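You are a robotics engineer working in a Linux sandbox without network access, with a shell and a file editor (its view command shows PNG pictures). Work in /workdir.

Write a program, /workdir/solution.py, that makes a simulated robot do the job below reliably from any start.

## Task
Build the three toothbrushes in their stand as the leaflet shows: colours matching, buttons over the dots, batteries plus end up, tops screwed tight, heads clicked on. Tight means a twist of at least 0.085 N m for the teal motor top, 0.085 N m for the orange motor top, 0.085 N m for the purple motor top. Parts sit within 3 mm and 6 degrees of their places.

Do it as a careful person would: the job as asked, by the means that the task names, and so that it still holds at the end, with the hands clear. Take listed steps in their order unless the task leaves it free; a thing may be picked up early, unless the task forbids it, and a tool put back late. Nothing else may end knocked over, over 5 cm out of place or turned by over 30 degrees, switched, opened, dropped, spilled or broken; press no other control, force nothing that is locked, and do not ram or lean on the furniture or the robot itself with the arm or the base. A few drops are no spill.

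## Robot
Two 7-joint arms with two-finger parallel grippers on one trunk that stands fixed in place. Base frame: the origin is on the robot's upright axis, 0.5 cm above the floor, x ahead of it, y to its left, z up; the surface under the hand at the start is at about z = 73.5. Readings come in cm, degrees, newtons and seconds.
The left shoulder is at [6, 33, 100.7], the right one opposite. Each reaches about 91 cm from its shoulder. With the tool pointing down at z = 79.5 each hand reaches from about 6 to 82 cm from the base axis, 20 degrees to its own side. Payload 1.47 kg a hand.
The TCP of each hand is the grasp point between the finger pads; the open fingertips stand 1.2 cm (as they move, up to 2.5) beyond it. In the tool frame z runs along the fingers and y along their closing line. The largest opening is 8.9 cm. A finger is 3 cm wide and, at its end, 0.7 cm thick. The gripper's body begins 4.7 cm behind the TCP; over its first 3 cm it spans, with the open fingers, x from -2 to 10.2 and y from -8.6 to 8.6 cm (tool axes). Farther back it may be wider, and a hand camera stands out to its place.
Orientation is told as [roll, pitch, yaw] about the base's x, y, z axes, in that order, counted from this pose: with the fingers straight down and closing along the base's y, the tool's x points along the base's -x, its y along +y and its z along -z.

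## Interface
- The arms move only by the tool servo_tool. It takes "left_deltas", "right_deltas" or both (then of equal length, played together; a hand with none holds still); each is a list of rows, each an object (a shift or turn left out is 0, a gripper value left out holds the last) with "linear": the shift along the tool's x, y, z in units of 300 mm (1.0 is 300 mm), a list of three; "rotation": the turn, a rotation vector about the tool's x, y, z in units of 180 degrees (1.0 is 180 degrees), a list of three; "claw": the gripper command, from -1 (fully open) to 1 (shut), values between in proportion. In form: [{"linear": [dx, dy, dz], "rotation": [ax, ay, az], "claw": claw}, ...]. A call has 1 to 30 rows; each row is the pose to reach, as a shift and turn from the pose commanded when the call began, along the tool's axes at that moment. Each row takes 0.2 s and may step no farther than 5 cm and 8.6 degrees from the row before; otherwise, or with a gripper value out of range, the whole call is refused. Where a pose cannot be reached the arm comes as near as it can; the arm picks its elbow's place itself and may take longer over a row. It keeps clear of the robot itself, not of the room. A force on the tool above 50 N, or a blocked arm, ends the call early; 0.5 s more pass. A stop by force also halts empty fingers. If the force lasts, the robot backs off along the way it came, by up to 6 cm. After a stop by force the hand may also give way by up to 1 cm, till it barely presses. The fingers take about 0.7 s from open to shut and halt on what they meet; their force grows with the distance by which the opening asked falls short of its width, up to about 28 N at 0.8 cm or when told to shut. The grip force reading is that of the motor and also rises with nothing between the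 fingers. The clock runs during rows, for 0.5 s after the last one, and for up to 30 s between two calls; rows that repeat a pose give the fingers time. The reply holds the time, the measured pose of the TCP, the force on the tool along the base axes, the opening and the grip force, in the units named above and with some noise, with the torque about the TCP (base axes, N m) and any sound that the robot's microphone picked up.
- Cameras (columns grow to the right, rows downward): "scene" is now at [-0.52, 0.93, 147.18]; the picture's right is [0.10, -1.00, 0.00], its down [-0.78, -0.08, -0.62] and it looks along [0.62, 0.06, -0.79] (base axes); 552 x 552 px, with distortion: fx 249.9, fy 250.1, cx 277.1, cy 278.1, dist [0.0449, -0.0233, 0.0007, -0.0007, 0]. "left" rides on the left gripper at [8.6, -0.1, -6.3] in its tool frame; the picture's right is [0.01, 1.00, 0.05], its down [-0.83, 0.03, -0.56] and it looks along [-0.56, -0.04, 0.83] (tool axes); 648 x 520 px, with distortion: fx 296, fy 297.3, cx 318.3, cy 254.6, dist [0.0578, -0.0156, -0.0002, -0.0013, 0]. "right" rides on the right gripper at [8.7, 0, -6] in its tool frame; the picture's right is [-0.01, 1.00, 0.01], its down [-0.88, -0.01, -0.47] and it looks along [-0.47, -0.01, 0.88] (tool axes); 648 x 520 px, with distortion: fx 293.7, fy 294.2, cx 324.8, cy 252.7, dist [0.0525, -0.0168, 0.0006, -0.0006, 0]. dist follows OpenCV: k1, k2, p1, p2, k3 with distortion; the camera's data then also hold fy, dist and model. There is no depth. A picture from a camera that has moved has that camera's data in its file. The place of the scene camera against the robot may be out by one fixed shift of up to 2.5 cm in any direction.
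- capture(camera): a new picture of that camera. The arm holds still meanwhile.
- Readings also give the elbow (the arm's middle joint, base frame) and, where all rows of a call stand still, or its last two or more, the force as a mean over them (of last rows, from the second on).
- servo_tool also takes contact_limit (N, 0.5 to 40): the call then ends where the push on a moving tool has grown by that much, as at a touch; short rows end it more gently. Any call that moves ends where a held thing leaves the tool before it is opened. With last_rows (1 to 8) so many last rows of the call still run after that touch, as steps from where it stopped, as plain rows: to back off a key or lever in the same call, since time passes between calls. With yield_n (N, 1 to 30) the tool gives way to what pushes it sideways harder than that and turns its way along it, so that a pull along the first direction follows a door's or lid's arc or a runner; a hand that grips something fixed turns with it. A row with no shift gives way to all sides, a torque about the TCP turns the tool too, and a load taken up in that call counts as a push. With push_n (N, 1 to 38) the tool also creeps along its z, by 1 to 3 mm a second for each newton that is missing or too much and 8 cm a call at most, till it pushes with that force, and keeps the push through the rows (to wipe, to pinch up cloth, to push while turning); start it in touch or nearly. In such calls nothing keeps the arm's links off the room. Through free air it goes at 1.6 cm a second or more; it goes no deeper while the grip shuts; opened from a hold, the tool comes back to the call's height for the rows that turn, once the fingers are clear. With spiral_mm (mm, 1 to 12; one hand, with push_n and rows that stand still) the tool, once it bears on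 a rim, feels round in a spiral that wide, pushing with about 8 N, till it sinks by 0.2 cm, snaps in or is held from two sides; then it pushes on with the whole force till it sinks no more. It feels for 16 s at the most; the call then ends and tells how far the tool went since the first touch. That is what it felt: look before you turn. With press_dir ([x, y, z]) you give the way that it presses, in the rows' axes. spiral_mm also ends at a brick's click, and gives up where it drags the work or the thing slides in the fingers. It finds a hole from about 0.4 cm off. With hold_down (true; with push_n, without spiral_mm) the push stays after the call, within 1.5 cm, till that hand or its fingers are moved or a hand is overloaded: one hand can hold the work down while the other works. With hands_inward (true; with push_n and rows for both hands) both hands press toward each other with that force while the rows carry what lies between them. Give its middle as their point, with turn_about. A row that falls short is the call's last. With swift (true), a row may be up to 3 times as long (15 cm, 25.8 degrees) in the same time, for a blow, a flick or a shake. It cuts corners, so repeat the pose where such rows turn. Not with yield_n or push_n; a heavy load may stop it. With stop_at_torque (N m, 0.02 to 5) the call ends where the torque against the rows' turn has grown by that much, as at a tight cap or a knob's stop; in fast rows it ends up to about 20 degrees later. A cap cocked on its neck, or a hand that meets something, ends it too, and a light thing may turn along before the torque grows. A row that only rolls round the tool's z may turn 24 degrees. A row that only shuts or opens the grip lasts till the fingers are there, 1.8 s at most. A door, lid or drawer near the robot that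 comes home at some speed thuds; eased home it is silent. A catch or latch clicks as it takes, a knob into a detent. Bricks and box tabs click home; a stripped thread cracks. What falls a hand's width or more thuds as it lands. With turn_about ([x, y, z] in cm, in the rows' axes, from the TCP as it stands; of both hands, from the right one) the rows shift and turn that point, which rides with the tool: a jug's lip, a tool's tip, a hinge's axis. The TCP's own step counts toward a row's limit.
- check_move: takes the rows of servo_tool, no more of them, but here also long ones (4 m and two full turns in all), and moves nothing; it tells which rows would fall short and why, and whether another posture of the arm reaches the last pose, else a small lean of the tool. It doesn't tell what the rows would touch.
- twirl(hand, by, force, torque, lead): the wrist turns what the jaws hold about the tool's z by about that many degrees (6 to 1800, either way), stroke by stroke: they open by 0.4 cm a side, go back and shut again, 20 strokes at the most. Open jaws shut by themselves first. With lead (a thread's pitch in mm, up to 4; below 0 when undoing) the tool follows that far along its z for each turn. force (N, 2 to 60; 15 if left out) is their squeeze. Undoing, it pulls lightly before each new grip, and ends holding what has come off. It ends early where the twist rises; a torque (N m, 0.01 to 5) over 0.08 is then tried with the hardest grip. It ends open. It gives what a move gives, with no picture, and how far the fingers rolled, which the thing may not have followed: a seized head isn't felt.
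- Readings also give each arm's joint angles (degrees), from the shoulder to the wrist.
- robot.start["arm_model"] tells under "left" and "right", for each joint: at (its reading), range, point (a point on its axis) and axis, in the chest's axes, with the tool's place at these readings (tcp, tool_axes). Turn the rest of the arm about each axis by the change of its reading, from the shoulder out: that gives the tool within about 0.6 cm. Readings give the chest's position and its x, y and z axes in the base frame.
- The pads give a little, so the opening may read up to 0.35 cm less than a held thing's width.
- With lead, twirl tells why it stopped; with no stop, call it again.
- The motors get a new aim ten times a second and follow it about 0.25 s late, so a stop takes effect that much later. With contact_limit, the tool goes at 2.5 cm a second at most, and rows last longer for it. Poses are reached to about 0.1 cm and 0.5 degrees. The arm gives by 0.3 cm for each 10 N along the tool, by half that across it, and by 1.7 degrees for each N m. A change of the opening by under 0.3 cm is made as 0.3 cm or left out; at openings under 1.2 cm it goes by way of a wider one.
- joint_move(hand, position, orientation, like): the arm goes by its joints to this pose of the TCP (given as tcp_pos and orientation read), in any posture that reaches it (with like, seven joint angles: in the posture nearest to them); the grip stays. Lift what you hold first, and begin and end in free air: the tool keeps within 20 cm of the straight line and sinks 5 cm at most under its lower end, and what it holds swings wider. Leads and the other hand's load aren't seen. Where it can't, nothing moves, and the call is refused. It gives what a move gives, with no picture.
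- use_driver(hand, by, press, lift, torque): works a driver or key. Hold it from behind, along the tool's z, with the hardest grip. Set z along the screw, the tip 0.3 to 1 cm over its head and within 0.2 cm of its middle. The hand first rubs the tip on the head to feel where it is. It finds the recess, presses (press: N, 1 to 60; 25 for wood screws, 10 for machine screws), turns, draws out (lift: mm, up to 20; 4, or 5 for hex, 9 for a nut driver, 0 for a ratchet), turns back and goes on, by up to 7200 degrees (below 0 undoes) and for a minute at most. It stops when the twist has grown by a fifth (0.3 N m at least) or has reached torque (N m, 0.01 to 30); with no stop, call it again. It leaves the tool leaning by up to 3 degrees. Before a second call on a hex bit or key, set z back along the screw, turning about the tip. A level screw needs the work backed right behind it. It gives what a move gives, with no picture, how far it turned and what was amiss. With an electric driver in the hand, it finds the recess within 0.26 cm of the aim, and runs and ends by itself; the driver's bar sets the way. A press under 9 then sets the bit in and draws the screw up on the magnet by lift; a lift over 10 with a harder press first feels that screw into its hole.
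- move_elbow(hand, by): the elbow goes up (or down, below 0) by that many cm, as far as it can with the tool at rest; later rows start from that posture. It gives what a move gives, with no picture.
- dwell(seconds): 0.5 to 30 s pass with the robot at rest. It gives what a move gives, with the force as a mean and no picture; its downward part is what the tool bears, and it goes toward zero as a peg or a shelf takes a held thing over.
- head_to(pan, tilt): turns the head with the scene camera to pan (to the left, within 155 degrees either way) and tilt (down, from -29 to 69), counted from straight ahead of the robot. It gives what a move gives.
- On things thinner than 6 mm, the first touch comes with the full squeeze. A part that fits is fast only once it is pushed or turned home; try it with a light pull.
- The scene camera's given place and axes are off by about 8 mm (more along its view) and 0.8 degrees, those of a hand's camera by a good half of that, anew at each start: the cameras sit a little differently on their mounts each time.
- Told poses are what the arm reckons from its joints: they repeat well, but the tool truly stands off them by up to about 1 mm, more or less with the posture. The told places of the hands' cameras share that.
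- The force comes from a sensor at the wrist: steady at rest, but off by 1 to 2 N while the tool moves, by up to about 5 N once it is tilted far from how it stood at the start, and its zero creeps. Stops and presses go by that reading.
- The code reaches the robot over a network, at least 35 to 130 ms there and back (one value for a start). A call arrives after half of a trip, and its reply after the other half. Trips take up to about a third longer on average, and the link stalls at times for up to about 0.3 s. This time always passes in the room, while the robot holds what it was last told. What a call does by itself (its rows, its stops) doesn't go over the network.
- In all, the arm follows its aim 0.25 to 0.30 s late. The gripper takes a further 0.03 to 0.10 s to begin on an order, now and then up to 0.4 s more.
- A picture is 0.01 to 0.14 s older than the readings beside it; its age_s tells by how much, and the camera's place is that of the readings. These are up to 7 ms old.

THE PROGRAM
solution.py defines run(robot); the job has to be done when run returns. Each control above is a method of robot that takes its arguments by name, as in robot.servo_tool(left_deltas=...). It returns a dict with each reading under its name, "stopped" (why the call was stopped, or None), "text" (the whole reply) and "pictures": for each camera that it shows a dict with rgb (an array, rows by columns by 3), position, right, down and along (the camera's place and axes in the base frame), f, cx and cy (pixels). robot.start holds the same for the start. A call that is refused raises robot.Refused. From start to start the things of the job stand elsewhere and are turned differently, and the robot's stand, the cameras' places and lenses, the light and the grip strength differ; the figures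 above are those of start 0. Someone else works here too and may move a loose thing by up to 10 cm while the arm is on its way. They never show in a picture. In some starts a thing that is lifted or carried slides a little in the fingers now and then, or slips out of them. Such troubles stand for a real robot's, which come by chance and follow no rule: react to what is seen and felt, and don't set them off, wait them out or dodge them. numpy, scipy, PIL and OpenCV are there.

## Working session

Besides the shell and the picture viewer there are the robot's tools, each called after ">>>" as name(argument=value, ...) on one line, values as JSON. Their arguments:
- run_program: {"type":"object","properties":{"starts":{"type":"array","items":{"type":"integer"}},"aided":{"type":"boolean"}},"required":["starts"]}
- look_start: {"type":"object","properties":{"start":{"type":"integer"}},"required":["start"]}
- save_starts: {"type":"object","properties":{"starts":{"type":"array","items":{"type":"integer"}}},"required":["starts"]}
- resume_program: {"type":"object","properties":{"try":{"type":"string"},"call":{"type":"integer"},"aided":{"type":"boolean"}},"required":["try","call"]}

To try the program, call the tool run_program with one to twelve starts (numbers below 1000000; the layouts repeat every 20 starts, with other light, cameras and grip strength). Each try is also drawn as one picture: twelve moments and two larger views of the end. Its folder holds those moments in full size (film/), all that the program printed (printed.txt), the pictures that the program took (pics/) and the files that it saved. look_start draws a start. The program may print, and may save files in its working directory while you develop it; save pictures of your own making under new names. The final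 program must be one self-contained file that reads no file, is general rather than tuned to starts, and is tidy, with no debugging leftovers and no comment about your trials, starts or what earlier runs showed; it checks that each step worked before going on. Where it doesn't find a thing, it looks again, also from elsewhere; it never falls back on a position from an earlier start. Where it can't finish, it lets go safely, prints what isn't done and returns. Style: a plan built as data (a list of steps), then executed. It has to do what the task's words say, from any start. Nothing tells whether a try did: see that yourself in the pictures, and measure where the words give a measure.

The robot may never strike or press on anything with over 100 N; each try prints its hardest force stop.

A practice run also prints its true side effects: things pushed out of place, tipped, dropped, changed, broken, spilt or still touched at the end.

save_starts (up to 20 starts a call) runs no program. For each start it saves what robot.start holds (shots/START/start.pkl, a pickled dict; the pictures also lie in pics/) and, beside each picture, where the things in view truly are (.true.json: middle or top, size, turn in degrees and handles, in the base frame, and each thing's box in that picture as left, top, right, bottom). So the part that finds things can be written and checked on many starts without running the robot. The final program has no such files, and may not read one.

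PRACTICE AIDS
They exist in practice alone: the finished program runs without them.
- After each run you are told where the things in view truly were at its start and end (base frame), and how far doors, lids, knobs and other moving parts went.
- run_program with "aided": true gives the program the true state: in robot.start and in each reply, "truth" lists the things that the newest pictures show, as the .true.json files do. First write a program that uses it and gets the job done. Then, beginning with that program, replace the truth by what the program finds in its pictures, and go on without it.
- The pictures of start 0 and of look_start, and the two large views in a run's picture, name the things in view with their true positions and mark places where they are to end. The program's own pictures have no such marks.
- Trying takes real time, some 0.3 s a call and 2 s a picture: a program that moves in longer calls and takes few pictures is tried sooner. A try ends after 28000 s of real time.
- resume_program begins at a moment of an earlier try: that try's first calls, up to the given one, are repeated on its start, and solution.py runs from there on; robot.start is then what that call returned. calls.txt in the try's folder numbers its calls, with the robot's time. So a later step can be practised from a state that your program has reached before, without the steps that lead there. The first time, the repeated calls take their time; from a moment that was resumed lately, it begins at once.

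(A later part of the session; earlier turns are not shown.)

View /workdir/pics/m.png

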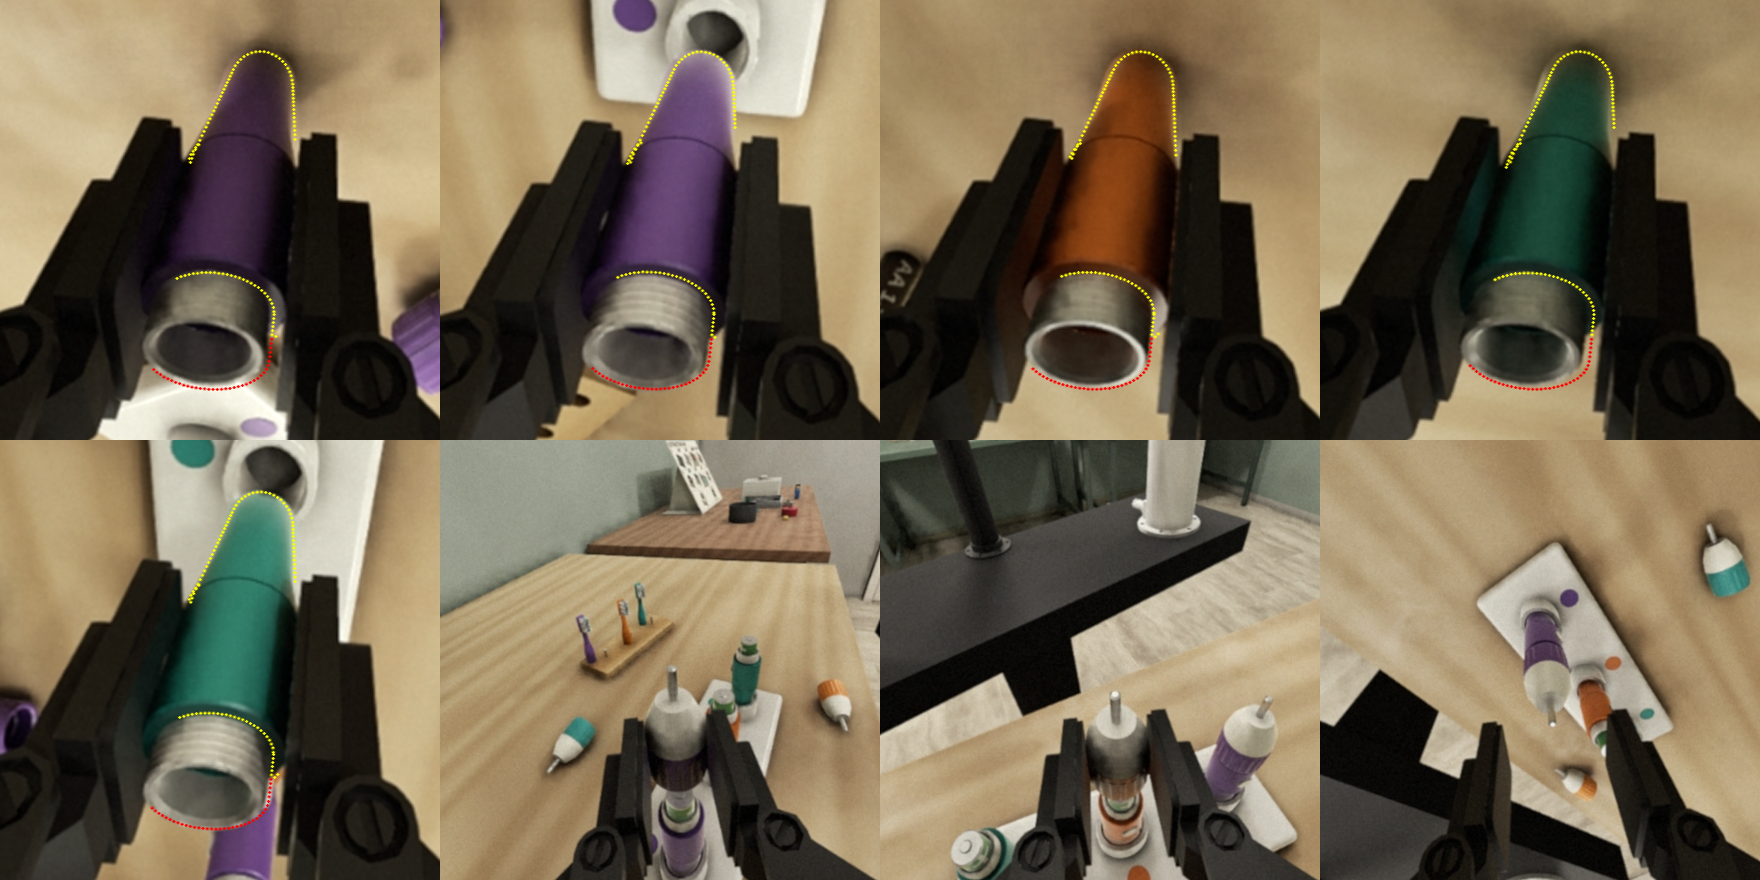

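```bash
cd /workdir && ls && wc -l src/* && cat build.sh && cat src/00_head.py src/10_geometry.py src/20_shapes.py src/30_vision.py
```

```text
build.sh
data
dev
pics
runs
shots
solution.py
src
start0
tab.py
tab2.py
   21 src/00_head.py
   52 src/10_geometry.py
   70 src/20_shapes.py
  196 src/30_vision.py
   76 src/33_maps.py
  328 src/35_world.py
  313 src/40_arm.py
  165 src/50_planning.py
  286 src/60_work.py
   59 src/90_run.py
 1566 total
#!/bin/bash
# build.sh final | dev [run call steps]
cd /workdir
if [ "$1" = final ]; then cat src/*.py | grep -v '#D$' > solution.py
else cat src/*.py dev/harness.py > solution.py
  if [ -n "$2" ]; then python3 -c "
import pickle; print('_RESUME=%r; _STEPS=%s'%(pickle.load(open('runs/$2/ck.pkl','rb'))[$3].hex(),'${4:-99}'))" >> solution.py; fi
fi
python3 -m py_compile solution.py && wc -l solution.py; rm -rf __pycache__
"""Build three toothbrushes in their stand: handles, batteries, motor tops, brush heads.

The hand cameras survey the table and are calibrated on the stand's three dots. Each part is
located by fitting its shape to close views, carried to its place and checked there. A part that
lies on its side, or that one hand cannot take all the way, is set down in between.
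"""
from copy import copy
from dataclasses import astuple, dataclass, replace
from functools import cached_property
from itertools import pairwise, permutations, product

import cv2
import numpy as np
from numpy.linalg import inv, norm
from scipy.optimize import least_squares
from scipy.spatial import KDTree
from scipy.spatial.transform import Rotation


class Setback(Exception):
    """A step did not work out as it should; it may be tried again."""


# ------------------------------------------------------------------ geometry
# Lengths are in cm, angles in degrees, poses are 4 x 4 matrices in the base frame.

DOWN = np.diag([-1.0, 1.0, -1.0, 1.0])  # the tool at roll = pitch = yaw = 0


def frame(rotation=np.eye(3), origin=(0, 0, 0)):
    pose = np.eye(4)
    pose[:3, :3], pose[:3, 3] = rotation, origin
    return pose


def shift(x=0.0, y=0.0, z=0.0):
    return frame(origin=(x, y, z))


def turn(x=0.0, y=0.0, z=0.0):
    """The turn by this rotation vector."""
    return frame(Rotation.from_rotvec([x, y, z], degrees=True).as_matrix())


def turned_about(point, angle, pose):
    """The pose, swung about the vertical through a point."""
    return shift(*point) @ turn(z=angle) @ inv(shift(*point)) @ pose


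def spun(pose, step):
    """The pose, swung all the way round its vertical in such steps."""
    return [turned_about(pose[:3, 3], angle, pose) for angle in range(0, 360, step)]


def apply(pose, points):
    return np.asarray(points, float) @ pose[:3, :3].T + pose[:3, 3]


def rotvec(pose):
    return Rotation.from_matrix(pose[:3, :3]).as_rotvec(degrees=True)


def heading(vector):
    return np.degrees(np.arctan2(vector[1], vector[0]))


def wrap(angle):
    return (angle + 180) % 360 - 180


def grid(*axes):
    """All combinations of the values on the axes, one to a row."""
    return np.stack(np.meshgrid(*axes, indexing="ij"), -1).reshape(-1, len(axes)).astype(float)


# -------------------------------------------------------------------- shapes
# The set's measures at scale 1. A part's frame lies in the middle of its foot, with z along
# its axis and -y to its front (button, bristles); the stand's lies under its middle socket.

COLOURS = ("teal", "orange", "purple")
PAINTS = (*COLOURS, "green")
PLATE, COLLAR, SOCKET_PITCH, DOT_OFFSET = 1.6, 3.6, 7.5, 2.8
THREAD_PITCH = 0.2
CLUTTER_HEIGHT = 5.4  # no wooden block is taller


@dataclass
class Measures:
    length: float
    painted: float  # the height of the middle of its coloured area
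    seat: float  # the height of its foot over the handle's, once it is mounted
    sunk: float  # how far it goes into or over what carries it
    width: float  # where it is gripped
    grip_standing: float  # how far up from its foot the fingers end
    grip_lying: float  # the same for the middle of the fingertips, when it lies on its side


MEASURES = {
    "handle": Measures(7.4, 3.5, 0.0, 2.0, 2.45, 3.6, 3.8),
    "battery": Measures(5.0, 4.0, 3.6, 3.76, 1.4, 3.45, 2.0),
    "top": Measures(5.5, 1.1, 6.6, 2.0, 2.55, 0.5, 1.75),
    "head": Measures(6.9, 1.8, 10.65, 1.45, 1.2, 4.6, 4.4),
}


def lathe(*rings):
    """The points of rings round the z axis, each (height, radius) or (height, x, y radius)."""
    angles = np.arange(32) * np.pi / 16
    return np.vstack([np.c_[ring[1] * np.cos(angles), ring[-1] * np.sin(angles), [ring[0]] * 32]
                      for ring in rings])


# Each kind of part as convex pieces: (finish, points). "paint" is the part's own colour.
SHAPES = {
    "handle": [("paint", lathe((0, 1.13, 0.86), (3.4, 1.23, 1.17))),
               ("paint", lathe((3.4, 1.22), (6.6, 1.22))),
               ("white", lathe((6.6, 0.98), (7.36, 0.98))),
               ("white", apply(shift(z=5.15) @ turn(x=90), lathe((1.2, 0.48), (1.28, 0.48))))],
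    "battery": [("black", lathe((0, 0.7), (3.3, 0.7))),
                ("paint", lathe((3.3, 0.68), (4.7, 0.68))),
                ("white", lathe((4.7, 0.68), (4.87, 0.68)))],
    "top": [("paint", lathe((0, 1.12), (0.3, 1.3), (2.2, 1.27))),
            ("white", lathe((2.2, 1.27), (3.3, 1.1), (4.1, 0.7))),
            ("white", lathe((4.1, 0.15), (5.5, 0.15)))],
    "head": [("paint", lathe((0, 0.58), (1.0, 0.59), (3.3, 0.34))),
             ("paint", lathe((3.3, 0.34), (4.8, 0.27))),
             ("paint", np.vstack([grid((-0.5, 0.5), (-0.07, 0.14), (4.84, 6.76)),
                                  grid((-0.39, 0.39), (-0.18, 0.25), (4.84, 6.76)),
                                  grid((-0.39, 0.39), (-0.07, 0.14), (4.73, 6.87))])),
             ("white", grid((-0.41, 0.41), (-1.1, -0.18), (4.86, 6.65)))],
}
HULLS = {kind: np.vstack([points for _, points in pieces]) for kind, pieces in SHAPES.items()}

# The ways in which a part can rest on the table; heads also stand on their block.
UPRIGHT = np.eye(4)
RESTS = {
    "handle": [UPRIGHT, shift(z=1.22) @ turn(y=90)],
    "battery": [UPRIGHT, shift(z=0.7) @ turn(y=90)],
    "top": [UPRIGHT, shift(z=1.58) @ turn(y=98.3)],
    "head": [UPRIGHT, *(shift(z=0.58) @ turn(y=tilt) @ turn(z=roll)
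                        for tilt, roll in ((91, 0), (91, 180), (84, 90), (93, 270))),
             shift(z=1.2)],
}


# -------------------------------------------------------------------- vision

class View:
    """A picture by a hand's camera, freed of the lens's distortion."""

    def __init__(self, picture, arm):
        self.arm, self.tool, self.gap = arm, arm.pose, arm.gap
        axes = [picture[name] for name in ("right", "down", "along")]
        self.told = frame(np.transpose(axes), picture["position"])
        self.focal = np.array([picture["f"], picture.get("fy", picture["f"])])
        self.centre = np.array([picture["cx"], picture["cy"]])
        lens = np.vstack([np.c_[np.diag(self.focal), self.centre], [0, 0, 1]])
        dist = np.array(picture.get("dist", [0] * 5), float)
        self.rgb = cv2.undistort(np.maximum(np.uint8(picture["rgb"]), 1), lens, dist)

    @property
    def camera(self):
        return self.told @ self.arm.mount

    @property
    def place(self):
        return self.camera[:3, 3]

    def project(self, points):
        camera = self.camera
        local = (points - camera[:3, 3]) @ camera[:3, :3]
        slopes = local[..., :2] / np.maximum(local[..., 2:], 0.5)
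        return slopes * self.focal + self.centre

    def on_level(self, pixels, height):
        """The points at this height that the pixels show."""
        slopes = (np.atleast_2d(pixels) - self.centre) / self.focal
        rays = np.c_[slopes, np.ones(len(slopes))] @ self.camera[:3, :3].T
        return self.place + rays * (height - self.place[2]) / np.minimum(rays[:, 2:], -0.01)

    @cached_property
    def signals(self):
        """For each finish a map that is high where the picture shows it."""
        red, green, blue = cv2.split(cv2.GaussianBlur(np.float32(self.rgb), (0, 0), 0.7))
        value = np.maximum(np.maximum(red, green), blue)
        light = np.minimum(value + 40, 200)
        return {"teal": (np.minimum(green, blue) - red) / light,
                "orange": (red - np.maximum(green, blue)) / light,
                "purple": (blue - green - np.maximum(green - red, 0)) / light,
                "green": (green - red - 2 * np.maximum(blue - red, 0)) / light,
                "white": (blue - (red + green) / 2) / light + value / 1000,
                "black": -value / 400}

    @cached_property
    def open_area(self):
        """A mask of the pixels that show the room, not the gripper."""
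        boxes = [apply(self.tool, grid(*zip(*box))) for box in hand_boxes(self.gap)[:-3]]
        return cv2.erode(self.uncovered(boxes) & self.rgb.any(2), np.ones((7, 7)), borderValue=0)

    def uncovered(self, bodies):
        mask = np.ones(self.rgb.shape[:2], np.uint8)
        for points in bodies:
            cv2.fillConvexPoly(mask, cv2.convexHull(np.int32(self.project(points))), 0)
        return mask

    def without(self, bodies):
        """This view, less what some convex bodies hide."""
        view = copy(self)
        view.signals = self.signals
        view.open_area = self.open_area & cv2.erode(self.uncovered(bodies), np.ones((5, 5)))
        return view

    def shows(self, points):
        return sample(self.open_area, self.project(np.atleast_2d(points))) > 0

    def blobs(self, colour, level):
        """The outlines of the patches that have more of a colour than this level."""
        mask = np.uint8(self.signals[colour] > level)
        outlines, _ = cv2.findContours(mask, cv2.RETR_LIST, cv2.CHAIN_APPROX_NONE)
        return [line[:, 0] for line in outlines if cv2.contourArea(line, oriented=True) < -12]


def sample(image, pixels):
    pixels = np.float32(pixels)
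    if not pixels.size:
        return np.zeros(pixels.shape[:-1])
    values = cv2.remap(image, pixels.reshape(len(pixels), -1, 2), None, cv2.INTER_LINEAR)
    return values.reshape(pixels.shape[:-1] + image.shape[2:])


def patch(points):
    """The middle and the area of a level outline."""
    moments = cv2.moments(np.float32(points[:, :2]))
    area = moments["m00"] + 1e-9
    return np.array([moments["m10"] / area, moments["m01"] / area, points[0, 2]]), area


def visible_edges(view, pieces):
    """Points along the edges that a thing shows, with normals and the signal that falls there."""
    pieces = sorted(pieces, key=lambda piece: norm(piece[1].mean(0) - view.place))
    sides, points, normals, owners = [], [], [], []
    for index, (_, corners) in enumerate(pieces):
        pixels = view.project(corners)
        ring = cv2.convexHull(np.float32(pixels), returnPoints=False)[:, 0]
        ring = np.append(ring, ring[0])
        steps = np.diff(pixels[ring], axis=0)
        lengths = norm(steps, axis=1) + 1e-9
        outward = steps[:, ::-1] * [1, -1] / lengths[:, None]
        sides.append((outward, (outward * pixels[ring[:-1]]).sum(1)))
        run = np.append(0, np.cumsum(lengths))
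        marks = np.arange(0, run[-1], max(2.5, run[-1] / 200))
        points.append(np.transpose([np.interp(marks, run, axis) for axis in corners[ring].T]))
        normals.append(outward[np.searchsorted(run, marks, "right") - 1])
        owners += [index] * len(marks)
    points, normals = np.vstack(points), np.vstack(normals)
    finishes = np.array([finish for finish, _ in pieces] + ["room"])

    def finish_at(pixels):
        covers = [(pixels @ outward.T < offsets).all(1) for outward, offsets in sides]
        return finishes[np.argmax(covers + [np.ones(len(pixels))], axis=0)]

    pixels = view.project(points)
    own = finishes[owners]
    inner, outer = (finish_at(pixels + side * normals) for side in (-1.5, 1.5))
    on_paint = np.isin(outer, PAINTS)
    signal = np.where(on_paint, outer, own)
    keep = (inner == own) & (outer != own) & view.shows(points)
    return points[keep], (normals * np.where(on_paint, -1, 1)[:, None])[keep], signal[keep]


def find_edges(view, pieces, reach):
    """Match a thing's edges to the picture's, up to so many pixels away.

    Gives the points, their normals, how far the picture's edges lie off, and how clear they are.
    """
    points, normals, signal = visible_edges(view, pieces)
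    steps = np.arange(-reach - 1.25, reach + 1.3, 0.25)
    lines = view.project(points)[:, None] + normals[:, None] * steps[:, None]
    profiles = np.zeros(lines.shape[:2])
    for name in set(signal):
        profiles[signal == name] = sample(view.signals[name], lines[signal == name])
    falls, steps = profiles[:, :-10] - profiles[:, 10:], steps[5:-5]
    best = (falls * (1 - 0.3 * (steps / max(reach, 6)) ** 2)).argmax(1)
    clarity = np.clip(falls[np.arange(len(best)), best] / 0.07 - 0.25, 0, 1)
    return points, normals, steps[best], clarity * (abs(steps[best]) < reach), signal


def placed(pieces, pose):
    return [(finish, apply(pose, points)) for finish, points in pieces]


def support(pieces, pose, views, reach=2):
    """The share of a thing's edges that the views bear out, were it at this pose."""
    found = [find_edges(view, placed(pieces, pose), reach) for view in views]
    clarity, signal = (np.concatenate([edges[k] for edges in found]) for k in (3, 4))
    weights = np.where(signal == "white", 0.4, 1)
    return clarity @ weights / (weights.sum() + 4)


def fit(pieces, pose, views, slack, reaches=(12, 7, 4, 2, 2), pivot=None):
    """Move a thing till its edges lie on those in the views.

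    The slack tells how far it may be off along and about each of the pivot's axes.
    """
    def moved(change):
        change = change * slack
        return pivot @ shift(*change[:3]) @ turn(*change[3:]) @ inv(pivot) @ pose

    pivot = shift(*pose[:3, 3]) if pivot is None else pivot
    change = np.zeros(7)  # the last entry is how far paint seems to bleed over its edges
    for reach in reaches:
        now = moved(change[:6])
        nudges = [moved(change[:6] + 0.01 * unit) @ inv(now) for unit in np.eye(6)]
        rows = []
        for view in views:
            points, normals, offsets, clarity, signal = find_edges(view, placed(pieces, now), reach)
            moves = [view.project(apply(nudge, points)) - view.project(points) for nudge in nudges]
            slopes = 100 * (moves * normals).sum(2)
            weights = clarity * np.where(np.isin(signal, PAINTS), 1, 0.3)
            rows.append(np.transpose([*slopes, 0.3 * np.isin(signal, PAINTS), offsets, weights]))
        rows = np.vstack(rows)
        slopes, wanted = rows[:, :7], rows[:, 7] + rows[:, :6] @ change[:6]
        for spread in np.array([1, 0.6, 0.4, 0.3]) * reach:
            weighted = slopes.T * rows[:, 8] / (1 + ((wanted - slopes @ change) / spread) ** 2) / 3
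            change = np.linalg.solve(weighted @ slopes + np.eye(7), weighted @ wanted)
    return moved(change[:6])


def round_marks(views, height, unround):
    """The dot-like patches in the views, taken to lie at this height: (view, colour, middle)."""
    marks = []
    for view, colour, level in product(views, COLOURS, (0.12, 0.2, 0.28)):
        for outline in view.blobs(colour, level):
            rim = view.on_level(outline, height)
            middle, _ = patch(rim)
            radii = norm(rim - middle, axis=1)
            if 0.45 < radii.mean() < 1 and radii.std() < unround * radii.mean():
                marks.append((view, colour, middle))
    return marks
```

```bash
cd /workdir && cat src/33_maps.py src/35_world.py
```

```text
# ------------------------------------------------------------ maps of the table

CELL = 0.3
MAP_X, MAP_Y = np.arange(12, 110, CELL), np.arange(-72, 72, CELL)


def map_cells(height):
    return grid(MAP_X, MAP_Y, [height]).reshape(len(MAP_X), len(MAP_Y), 3)


def table_map(views, height, measure):
    """The mean over the views of what they show on a level plane."""
    cells, total, count = map_cells(height), 0, 0.3
    for view in views:
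        pixels = view.project(cells)
        shown = sample(view.open_area, pixels)
        total, count = total + shown * measure(view, pixels), count + shown
    return total / count


def edginess(view, pixels):
    """Edges as complex numbers: up to 1 in size, turned by twice the heading across them."""
    shade = np.log(cv2.GaussianBlur(np.float32(sample(view.rgb, pixels)), (0, 0), 0.6) + 20)
    along_x, along_y = np.gradient(shade, axis=(0, 1))
    edges = ((along_x + 1j * along_y) ** 2).sum(2)
    return edges / (abs(edges) + 0.02)


def peaks(image, count):
    """The cells of a map's highest local maxima."""
    tops = np.argwhere((image > 0) & (image == cv2.dilate(image, np.ones((7, 7)))))
    return tuple(tops[np.argsort(-image[tuple(tops.T)])[:count]].T)


def best_match(pattern, reach, yaws, where=True):
    """Where and how turned a pattern fits best: (score, pose).

    The pattern gives pairs of a map and a kernel, all of which should respond.
    """
    steps = np.arange(-int(reach / CELL), int(reach / CELL) + 1) * CELL
    best = (-np.inf, None)
    for yaw in yaws:
        x, y, _ = apply(turn(z=-yaw), grid(steps, steps, [0])).T.reshape(3, len(steps), -1)
        responses = [cv2.filter2D(np.float32(image), -1, kernel)
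                     for image, kernel in pattern(x, y, yaw)]
        scores = where * (np.min(responses, axis=0) + np.sum(responses, axis=0) / 2)
        row, column = np.unravel_index(scores.argmax(), scores.shape)
        if scores[row, column] > best[0]:
            best = (scores[row, column], shift(MAP_X[row], MAP_Y[column]) @ turn(z=yaw))
    return best


def find_rectangle(edges, length, width, where):
    """The best place in a map of edges for a rectangle of about this size."""
    def sides(x, y, yaw):
        across_x = (edges * np.exp(-2j * np.radians(yaw))).real
        for side in (-0.5, 0.5):
            end = (abs(x - side * length) < 0.75) & (abs(y) < width / 2)
            flank = (abs(y - side * width) < 0.45) & (abs(x) < length / 2)
            yield np.maximum(across_x, 0), end / end.sum()
            yield -across_x, flank / flank.sum()

    return best_match(sides, length / 2 + 2, range(0, 180, 4), where)


def find_sheet(image, width):
    """The best place in a map for the near edge of a bright sheet of this width."""
    def borders(x, y, _):
        behind, across = abs(x - 3) < 3, abs(y) < width / 2
        sheet = behind & across
        for table in ((abs(x + 2) < 2) & across, behind & (abs(abs(y) - width / 2 - 3) < 3)):
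            yield image, sheet / sheet.sum() - table / table.sum()

    return best_match(borders, width / 2 + 9, range(-40, 41, 2))[1]


# --------------------------------------------------------------------- world

SEEN = 0.55  # a thing counts as seen when this share of its edges shows


@dataclass(eq=False)
class Part:
    kind: str
    colour: str  # of the toothbrush that it belongs to
    pose: np.ndarray = None
    facing_known: bool = False
    mounted: bool = False
    clicked: bool = False

    def __str__(self):
        return f"{self.colour} brush's {self.kind}"

    @property
    def paint(self):
        return "green" if self.kind == "battery" else self.colour

    @property
    def has_front(self):
        return self.kind in ("handle", "head")

    @property
    def standing(self):
        return self.pose[2, 2] > 0.8


def filled(*spans):
    """Points that fill a box."""
    return grid(*[np.linspace(low, high, int(1.9 + (high - low) / 1.2)) for low, high in spans])


def prism(points):
    """Points on the upright prism round a convex piece."""
    low, high = points[:, 2].min(), points[:, 2].max()
    ring = points[(points @ lathe((0, 1))[::4].T).argmax(0)] * [1, 1, 0]
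    return np.vstack([ring + [0, 0, z] for z in np.linspace(low, high, 2 + int(high - low))])


class World:
    """What is known of the things on the table."""

    def __init__(self):
        self.table = 73.5  # roughly, until it is measured
        self.scale = 1.0  # the set's size varies by some percent
        self.stand = None
        self.order = COLOURS  # of the dots along the stand's x
        self.leaflet = None  # the middle of its lower edge, with x away from its face
        self.blocks = []
        self.extent = None  # the outline of the area in which the things lie
        self.parts = {(kind, colour): Part(kind, colour) for kind in SHAPES for colour in COLOURS}

    def measures(self, part):
        return Measures(*self.scale * np.array(astuple(MEASURES[part.kind])))

    def socket(self, colour):
        along = SOCKET_PITCH * (self.order.index(colour) - 1)
        return self.stand @ shift(*self.scale * np.array([along, 0, PLATE]))

    def dot(self, colour):
        return apply(self.socket(colour), [0, -DOT_OFFSET * self.scale, 0])

    def brush(self, colour):
        """The parts mounted so far, from the handle up."""
        return [part for part in self.parts.values() if part.colour == colour and part.mounted]

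    def known(self, *but):
        return [part for part in self.parts.values() if part.pose is not None and part not in but]

    def middle(self, part):
        return apply(part.pose, [0, 0, self.measures(part).length / 2])

    def body(self, part):
        return apply(part.pose, self.scale * HULLS[part.kind])

    def pieces(self, part):
        """The part's convex pieces, without what is hidden inside its neighbours."""
        low, high, own = 0, np.inf, self.measures(part)
        if part.mounted:
            low = own.sunk * (part.kind in ("handle", "battery"))
            seats = [self.measures(other).seat - own.seat for other in self.brush(part.colour)[2:]]
            high = min([seat for seat in seats if seat > 0], default=np.inf)
        pieces = [(part.paint if finish == "paint" else finish,
                   np.clip(self.scale * points, [-np.inf, -np.inf, low], [np.inf, np.inf, high]))
                  for finish, points in SHAPES[part.kind]]
        return [piece for piece in pieces if np.ptp(piece[1][:, 2]) > 0.1]

    def carrier(self, part):
        """The part in or on which this one is mounted."""
        kind = {"battery": "handle", "top": "handle", "head": "top"}.get(part.kind)
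        return self.parts.get((kind, part.colour))

    def seat(self, part):
        """The pose at which a part is to end, lined up with the tip of its carrier."""
        seat, carrier = self.socket(part.colour) @ shift(z=self.measures(part).seat), self.carrier(part)
        if carrier:
            seat[:2, 3] = apply(carrier.pose, [0, 0, self.measures(carrier).length])[:2]
        return seat

    def collars(self):
        collar = self.scale * lathe((0, 1.8, 1.43), (COLLAR - PLATE, 1.8, 1.43))[::2]
        return [apply(self.socket(colour), collar) for colour in COLOURS]

    def obstacles(self, *but):
        """Points on everything that the hands have to keep clear of."""
        clouds = [np.zeros((0, 3)), *self.blocks]
        if self.leaflet is not None:
            face = filled((0, 0), (-22, 22), (0, 30))
            clouds.append(apply(self.leaflet @ shift(-0.5) @ turn(y=25), face))
        if self.stand is not None:
            plate = filled((-11.5, 11.5), (-4.4, 3.6), (0.5, PLATE))
            clouds += [apply(self.stand, self.scale * plate), *self.collars()]
        clouds += [apply(part.pose, prism(points))
                   for part in self.known(*but) for _, points in self.pieces(part)]
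        return np.vstack(clouds)

    def free_spots(self, part):
        """Spots on the table among the things, with the room round each."""
        spots = grid(np.arange(26, 76, 2), np.arange(-44, 45, 2))
        spots = spots[[cv2.pointPolygonTest(self.extent, spot, False) > 0 for spot in spots]]
        rooms, _ = KDTree(self.obstacles(part)[:, :2]).query(spots)
        return spots[rooms > 3.5], rooms[rooms > 3.5]

    def on_leaflet(self, points):
        """Which points lie in the leaflet or behind it."""
        x, y, z = np.moveaxis(apply(inv(self.leaflet), points), -1, 0)
        return (x > 0.45 * z - 0.5) & (abs(y) < 22 + 0.6 * x)

    def find_stand(self, views):
        """Look for three dots in a row, with the sockets to one side of them."""
        marks = round_marks(views, self.table + PLATE, 0.25)
        spots = {colour: np.reshape([spot for _, name, spot in marks if name == colour], (-1, 3))
                 for colour in COLOURS}
        rows = []
        for order in permutations(COLOURS):
            for first, last in product(spots[order[0]], spots[order[2]]):
                if abs(norm(last - first) / (2 * SOCKET_PITCH) - 1) < 0.13:
                    votes = [(norm(spots[colour] - spot, axis=1) < 0.8).sum()
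                             for colour, spot in zip(order, (first, (first + last) / 2, last))]
                    rows.append((np.prod(votes), order, first, last))
        votes, order, first, last = max(rows, key=lambda row: row[0], default=[0] * 4)
        if not votes:
            return False
        pose = shift(*(first + last) / 2) @ turn(z=heading(last - first))
        plate, ahead, behind = (self.tint(apply(pose, grid((-4, 4), [y], [0])), views)
                                for y in (0, -4, 4))
        if norm(ahead - plate) < norm(behind - plate):
            pose, order = pose @ turn(z=180), order[::-1]
        self.move_stand(pose @ shift(0, DOT_OFFSET * self.scale, -PLATE))
        self.order = order
        return True

    def move_stand(self, pose):
        for part in self.known():
            if part.mounted:
                part.pose = pose @ inv(self.stand) @ part.pose
        self.stand = pose

    def confirm_stand(self, views, *hiding):
        """Refine the stand's pose by its dots; false if they are in sight but not there."""
        dots = [(colour, self.scale * lathe((0, 0.73)) + apply(inv(self.stand), self.dot(colour)))
                for colour in COLOURS]
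        hiding = [*hiding, *self.collars(), *map(self.body, self.known())]
        views = [view.without(hiding) for view in views]
        pose = fit(dots, self.stand, views, np.array([0.3, 0.3, 0, 0, 0, 1]))
        in_sight = sum(len(visible_edges(view, placed(dots, pose))[0]) for view in views)
        dbg('stand', in_sight, support(dots, pose, views), (inv(self.stand) @ pose)[:2, 3], rotvec(inv(self.stand) @ pose)[2], versus_stand(pose, self))  #D
        if support(dots, pose, views) < SEEN:
            return in_sight < 15
        self.move_stand(pose)
        return True

    @staticmethod
    def tint(points, views):
        return np.median([sample(view.signals["white"], view.project(point[None]))
                          for view in views for point in points if view.shows(point)] or [0])

    def calibrate(self, views):
        """Fit the cameras' mounts and the stand's place and size to the dots in the views.

        Gives the views that agree with the result.
        """
        arms, stand = list(dict.fromkeys(view.arm for view in views)), self.stand
        marks = [(view, colour, view.project(spot))
                 for view, colour, spot in round_marks(views, self.table + PLATE, 0.05)
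                 if norm(spot - self.dot(colour)) < 3]

        def misses(values):
            self.stand = stand @ shift(*values[:3]) @ turn(z=values[3])
            self.table, self.scale = self.stand[2, 3], 1 + values[4] / 20
            sags = {}  # each arm also stands a little off its readings
            for arm, (place, axes, sag) in zip(arms, values[5:].reshape(-1, 3, 3)):
                arm.mount, sags[arm] = shift(*place * [0.5, 0.5, 1.4]) @ turn(*axes / 2), sag / 10
            return np.hstack([view.project(self.dot(colour) + sags[view.arm]) - pixel
                              for view, colour, pixel in marks] + [values[5:]])

        values = np.zeros(5 + 9 * len(arms))
        for loss in ("soft_l1", "cauchy"):
            values = least_squares(misses, values, loss=loss).x
        left = norm(misses(values)[:2 * len(marks)].reshape(-1, 2), axis=1)
        return {view for (view, _, _), miss in zip(marks, left) if miss < 1.5}

    def find_leaflet(self, views):
        def paper(view, pixels):
            whiteness = sample(view.signals["white"], pixels) - levels[view.arm]
            return whiteness + 0.2 * abs(edginess(view, pixels))

        levels = {arm: np.median([view.signals["white"] for view in views if view.arm is arm])
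                  for arm in {view.arm for view in views}}
        self.leaflet = shift(z=self.table) @ find_sheet(table_map(views, self.table, paper), 42)

    def find_blocks(self, views):
        """Find the block under the heads, then the other, flat or on its side, by their tops."""
        cells = map_cells(self.table)
        free = ~self.on_leaflet(cells) & (abs(apply(inv(self.stand), cells)) > [13, 5, 1]).any(2)
        flat, raised = ((table_map(views, self.table + level, edginess), width, height)
                        for level, width, height in ((1.4, 5, 2.6), (4.9, 1.8, CLUTTER_HEIGHT)))
        heads = [part for part in self.known() if part.kind == "head"]
        self.blocks = []
        self.dbg = []  #D
        for ways, parts, reach in (([flat], heads, 5), ([flat, raised], self.known(), 30)):
            near = np.any([norm(cells - part.pose[:3, 3], axis=2) < reach for part in parts], axis=0)
            near &= (cells[..., 0] > 30) & (abs(cells[..., 1]) < 52)
            matches = [(*find_rectangle(edges * free, 15, width, near), width, height)
                       for edges, width, height in ways]
            self.dbg += [m[0] for m in matches]  #D
            _, pose, width, height = max(matches, key=lambda match: match[0] + match[3] / 30)
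            box = filled((-8, 8), (-width / 2 - 0.2, width / 2 + 0.2), (0.5, height))
            self.blocks.append(apply(shift(z=self.table) @ pose, box))
            free &= (abs(apply(inv(pose), cells)[..., :2]) > [9, 4]).any(2)

    def guesses(self, part, views):
        """Spots at which the views show the part's colour, each with the poses to try there."""
        def stain(view, pixels):
            signal = view.signals[part.paint]
            return np.maximum(sample(signal, pixels) - max(np.median(signal[::8, ::8]) + 0.04, 0), 0)

        for rest in RESTS[part.kind]:
            rest = self.resting(rest)
            centre = apply(rest, [0, 0, self.measures(part).painted])
            cells, votes = map_cells(centre[2]), table_map(views, centre[2], stain)
            votes = cv2.GaussianBlur(votes, (0, 0), 2) - cv2.GaussianBlur(votes, (0, 0), 8)
            votes *= ~self.on_leaflet(cells) & ~self.taken(cells, part)
            yaws = [0] if abs(rest[2, 2]) > 0.9 and part.kind != "head" else range(0, 360, 30)
            for spot in cells[peaks(votes, 10 if len(yaws) == 1 else 5)]:
                yield spot, [turned_about(spot, yaw, shift(*spot - centre) @ rest) for yaw in yaws]

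    def taken(self, points, part):
        """Which points lie at another part of the same paint."""
        return np.any([norm((points - self.middle(other))[..., :2], axis=-1) < 1.5
                       for other in self.known(part) if other.paint == part.paint], axis=0)

    def resting(self, rest):
        return frame(rest[:3, :3], rest[:3, 3] * self.scale + [0, 0, self.table])

    def search(self, part, views):
        """Look for a loose part anywhere in the views; true if it is there."""
        pieces, results = self.pieces(part), [(SEEN, None)]
        for spot, poses in self.guesses(part, views):
            around = spot + grid((-1, 1), (-1, 1), [0])
            near = sorted((view for view in views if view.shows(around).all()),
                          key=lambda view: norm(view.place - spot))[:4]
            if near:
                for pose in sorted(poses, key=lambda pose: -support(pieces, pose, near, 7))[:2]:
                    pose = fit(pieces, pose, near, self.slack(part, 1), (12, 8, 5, 3, 2))
                    if not self.taken(apply(pose, [0, 0, self.measures(part).length / 2]), part):
                        results.append((support(pieces, pose, near), pose))
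        self.dbg = sorted([r[0] for r in results[1:]])[::-1]  #D
        self.dbg2 = results[1:]  #D
        part.pose = max(results, key=lambda result: result[0])[1]
        part.facing_known = False
        return part.pose is not None

    @staticmethod
    def slack(part, across):
        """How far a resting part may be off: heads stand on a block of uncertain height."""
        return np.array([across, across, 0.15 if part.kind == "head" else 0.04, 0, 0, 20])

    def find_things(self, views):
        self.find_leaflet(views)
        for part in self.parts.values():
            if part.pose is None:
                self.search(part, views)
        self.find_blocks(views)
        points = self.obstacles()
        self.extent = cv2.convexHull(np.float32(points[points[:, 2] < self.table + 2, :2]))

    def clear_views(self, part, views, *hiding):
        """The views without the things that stand between the camera and a part."""
        def nearer(view):
            far = norm((self.middle(part) - view.place)[:2]) - 1
            return [self.body(other) for other in self.known(part)
                    if norm((self.middle(other) - view.place)[:2]) < far]

        return [view.without([*hiding, *nearer(view)]) for view in views]

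    def confirm(self, part, views, slack, *hiding):
        """Refine a part's pose; false if the views do not show it thereabouts."""
        pieces, views = self.pieces(part), self.clear_views(part, views, *hiding)
        pose = fit(pieces, part.pose, views, slack)
        dbg('confirm', part, len(views), support(pieces, pose, views), 'moved', (pose - part.pose)[:3, 3], rotvec(pose @ inv(part.pose)), versus(part, pose, self))  #D
        if support(pieces, pose, views) < SEEN:
            return False
        part.pose = pose
        return True

    def find_front(self, part, views):
        """Turn a standing part's pose till its button or bristles are where the views show them."""
        pieces, views = self.pieces(part), self.clear_views(part, views)
        poses = spun(part.pose, 15)
        scores = np.array([support(pieces, pose, views, 4) for pose in poses])
        part.pose = fit(pieces, poses[scores.argmax()], views, self.slack(part, 0.3), (6, 4, 2, 2))
        part.facing_known = part.kind == "head" or self.shows_button(part, views)
        dbg('front', part, part.facing_known, versus(part, part.pose, self))  #D

    def shows_button(self, handle, views):
        spots = apply(handle.pose, self.scale * grid([0], [-1.25], (5.15, 4.2, 6.1)))
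        for view in views:
            if view.shows(spots).all() and apply(inv(handle.pose), view.place)[1] < -3:
                button, *paint = sample(view.signals[handle.colour], view.project(spots))
                if button < min(paint) - 0.08:
                    return True
        return False
```

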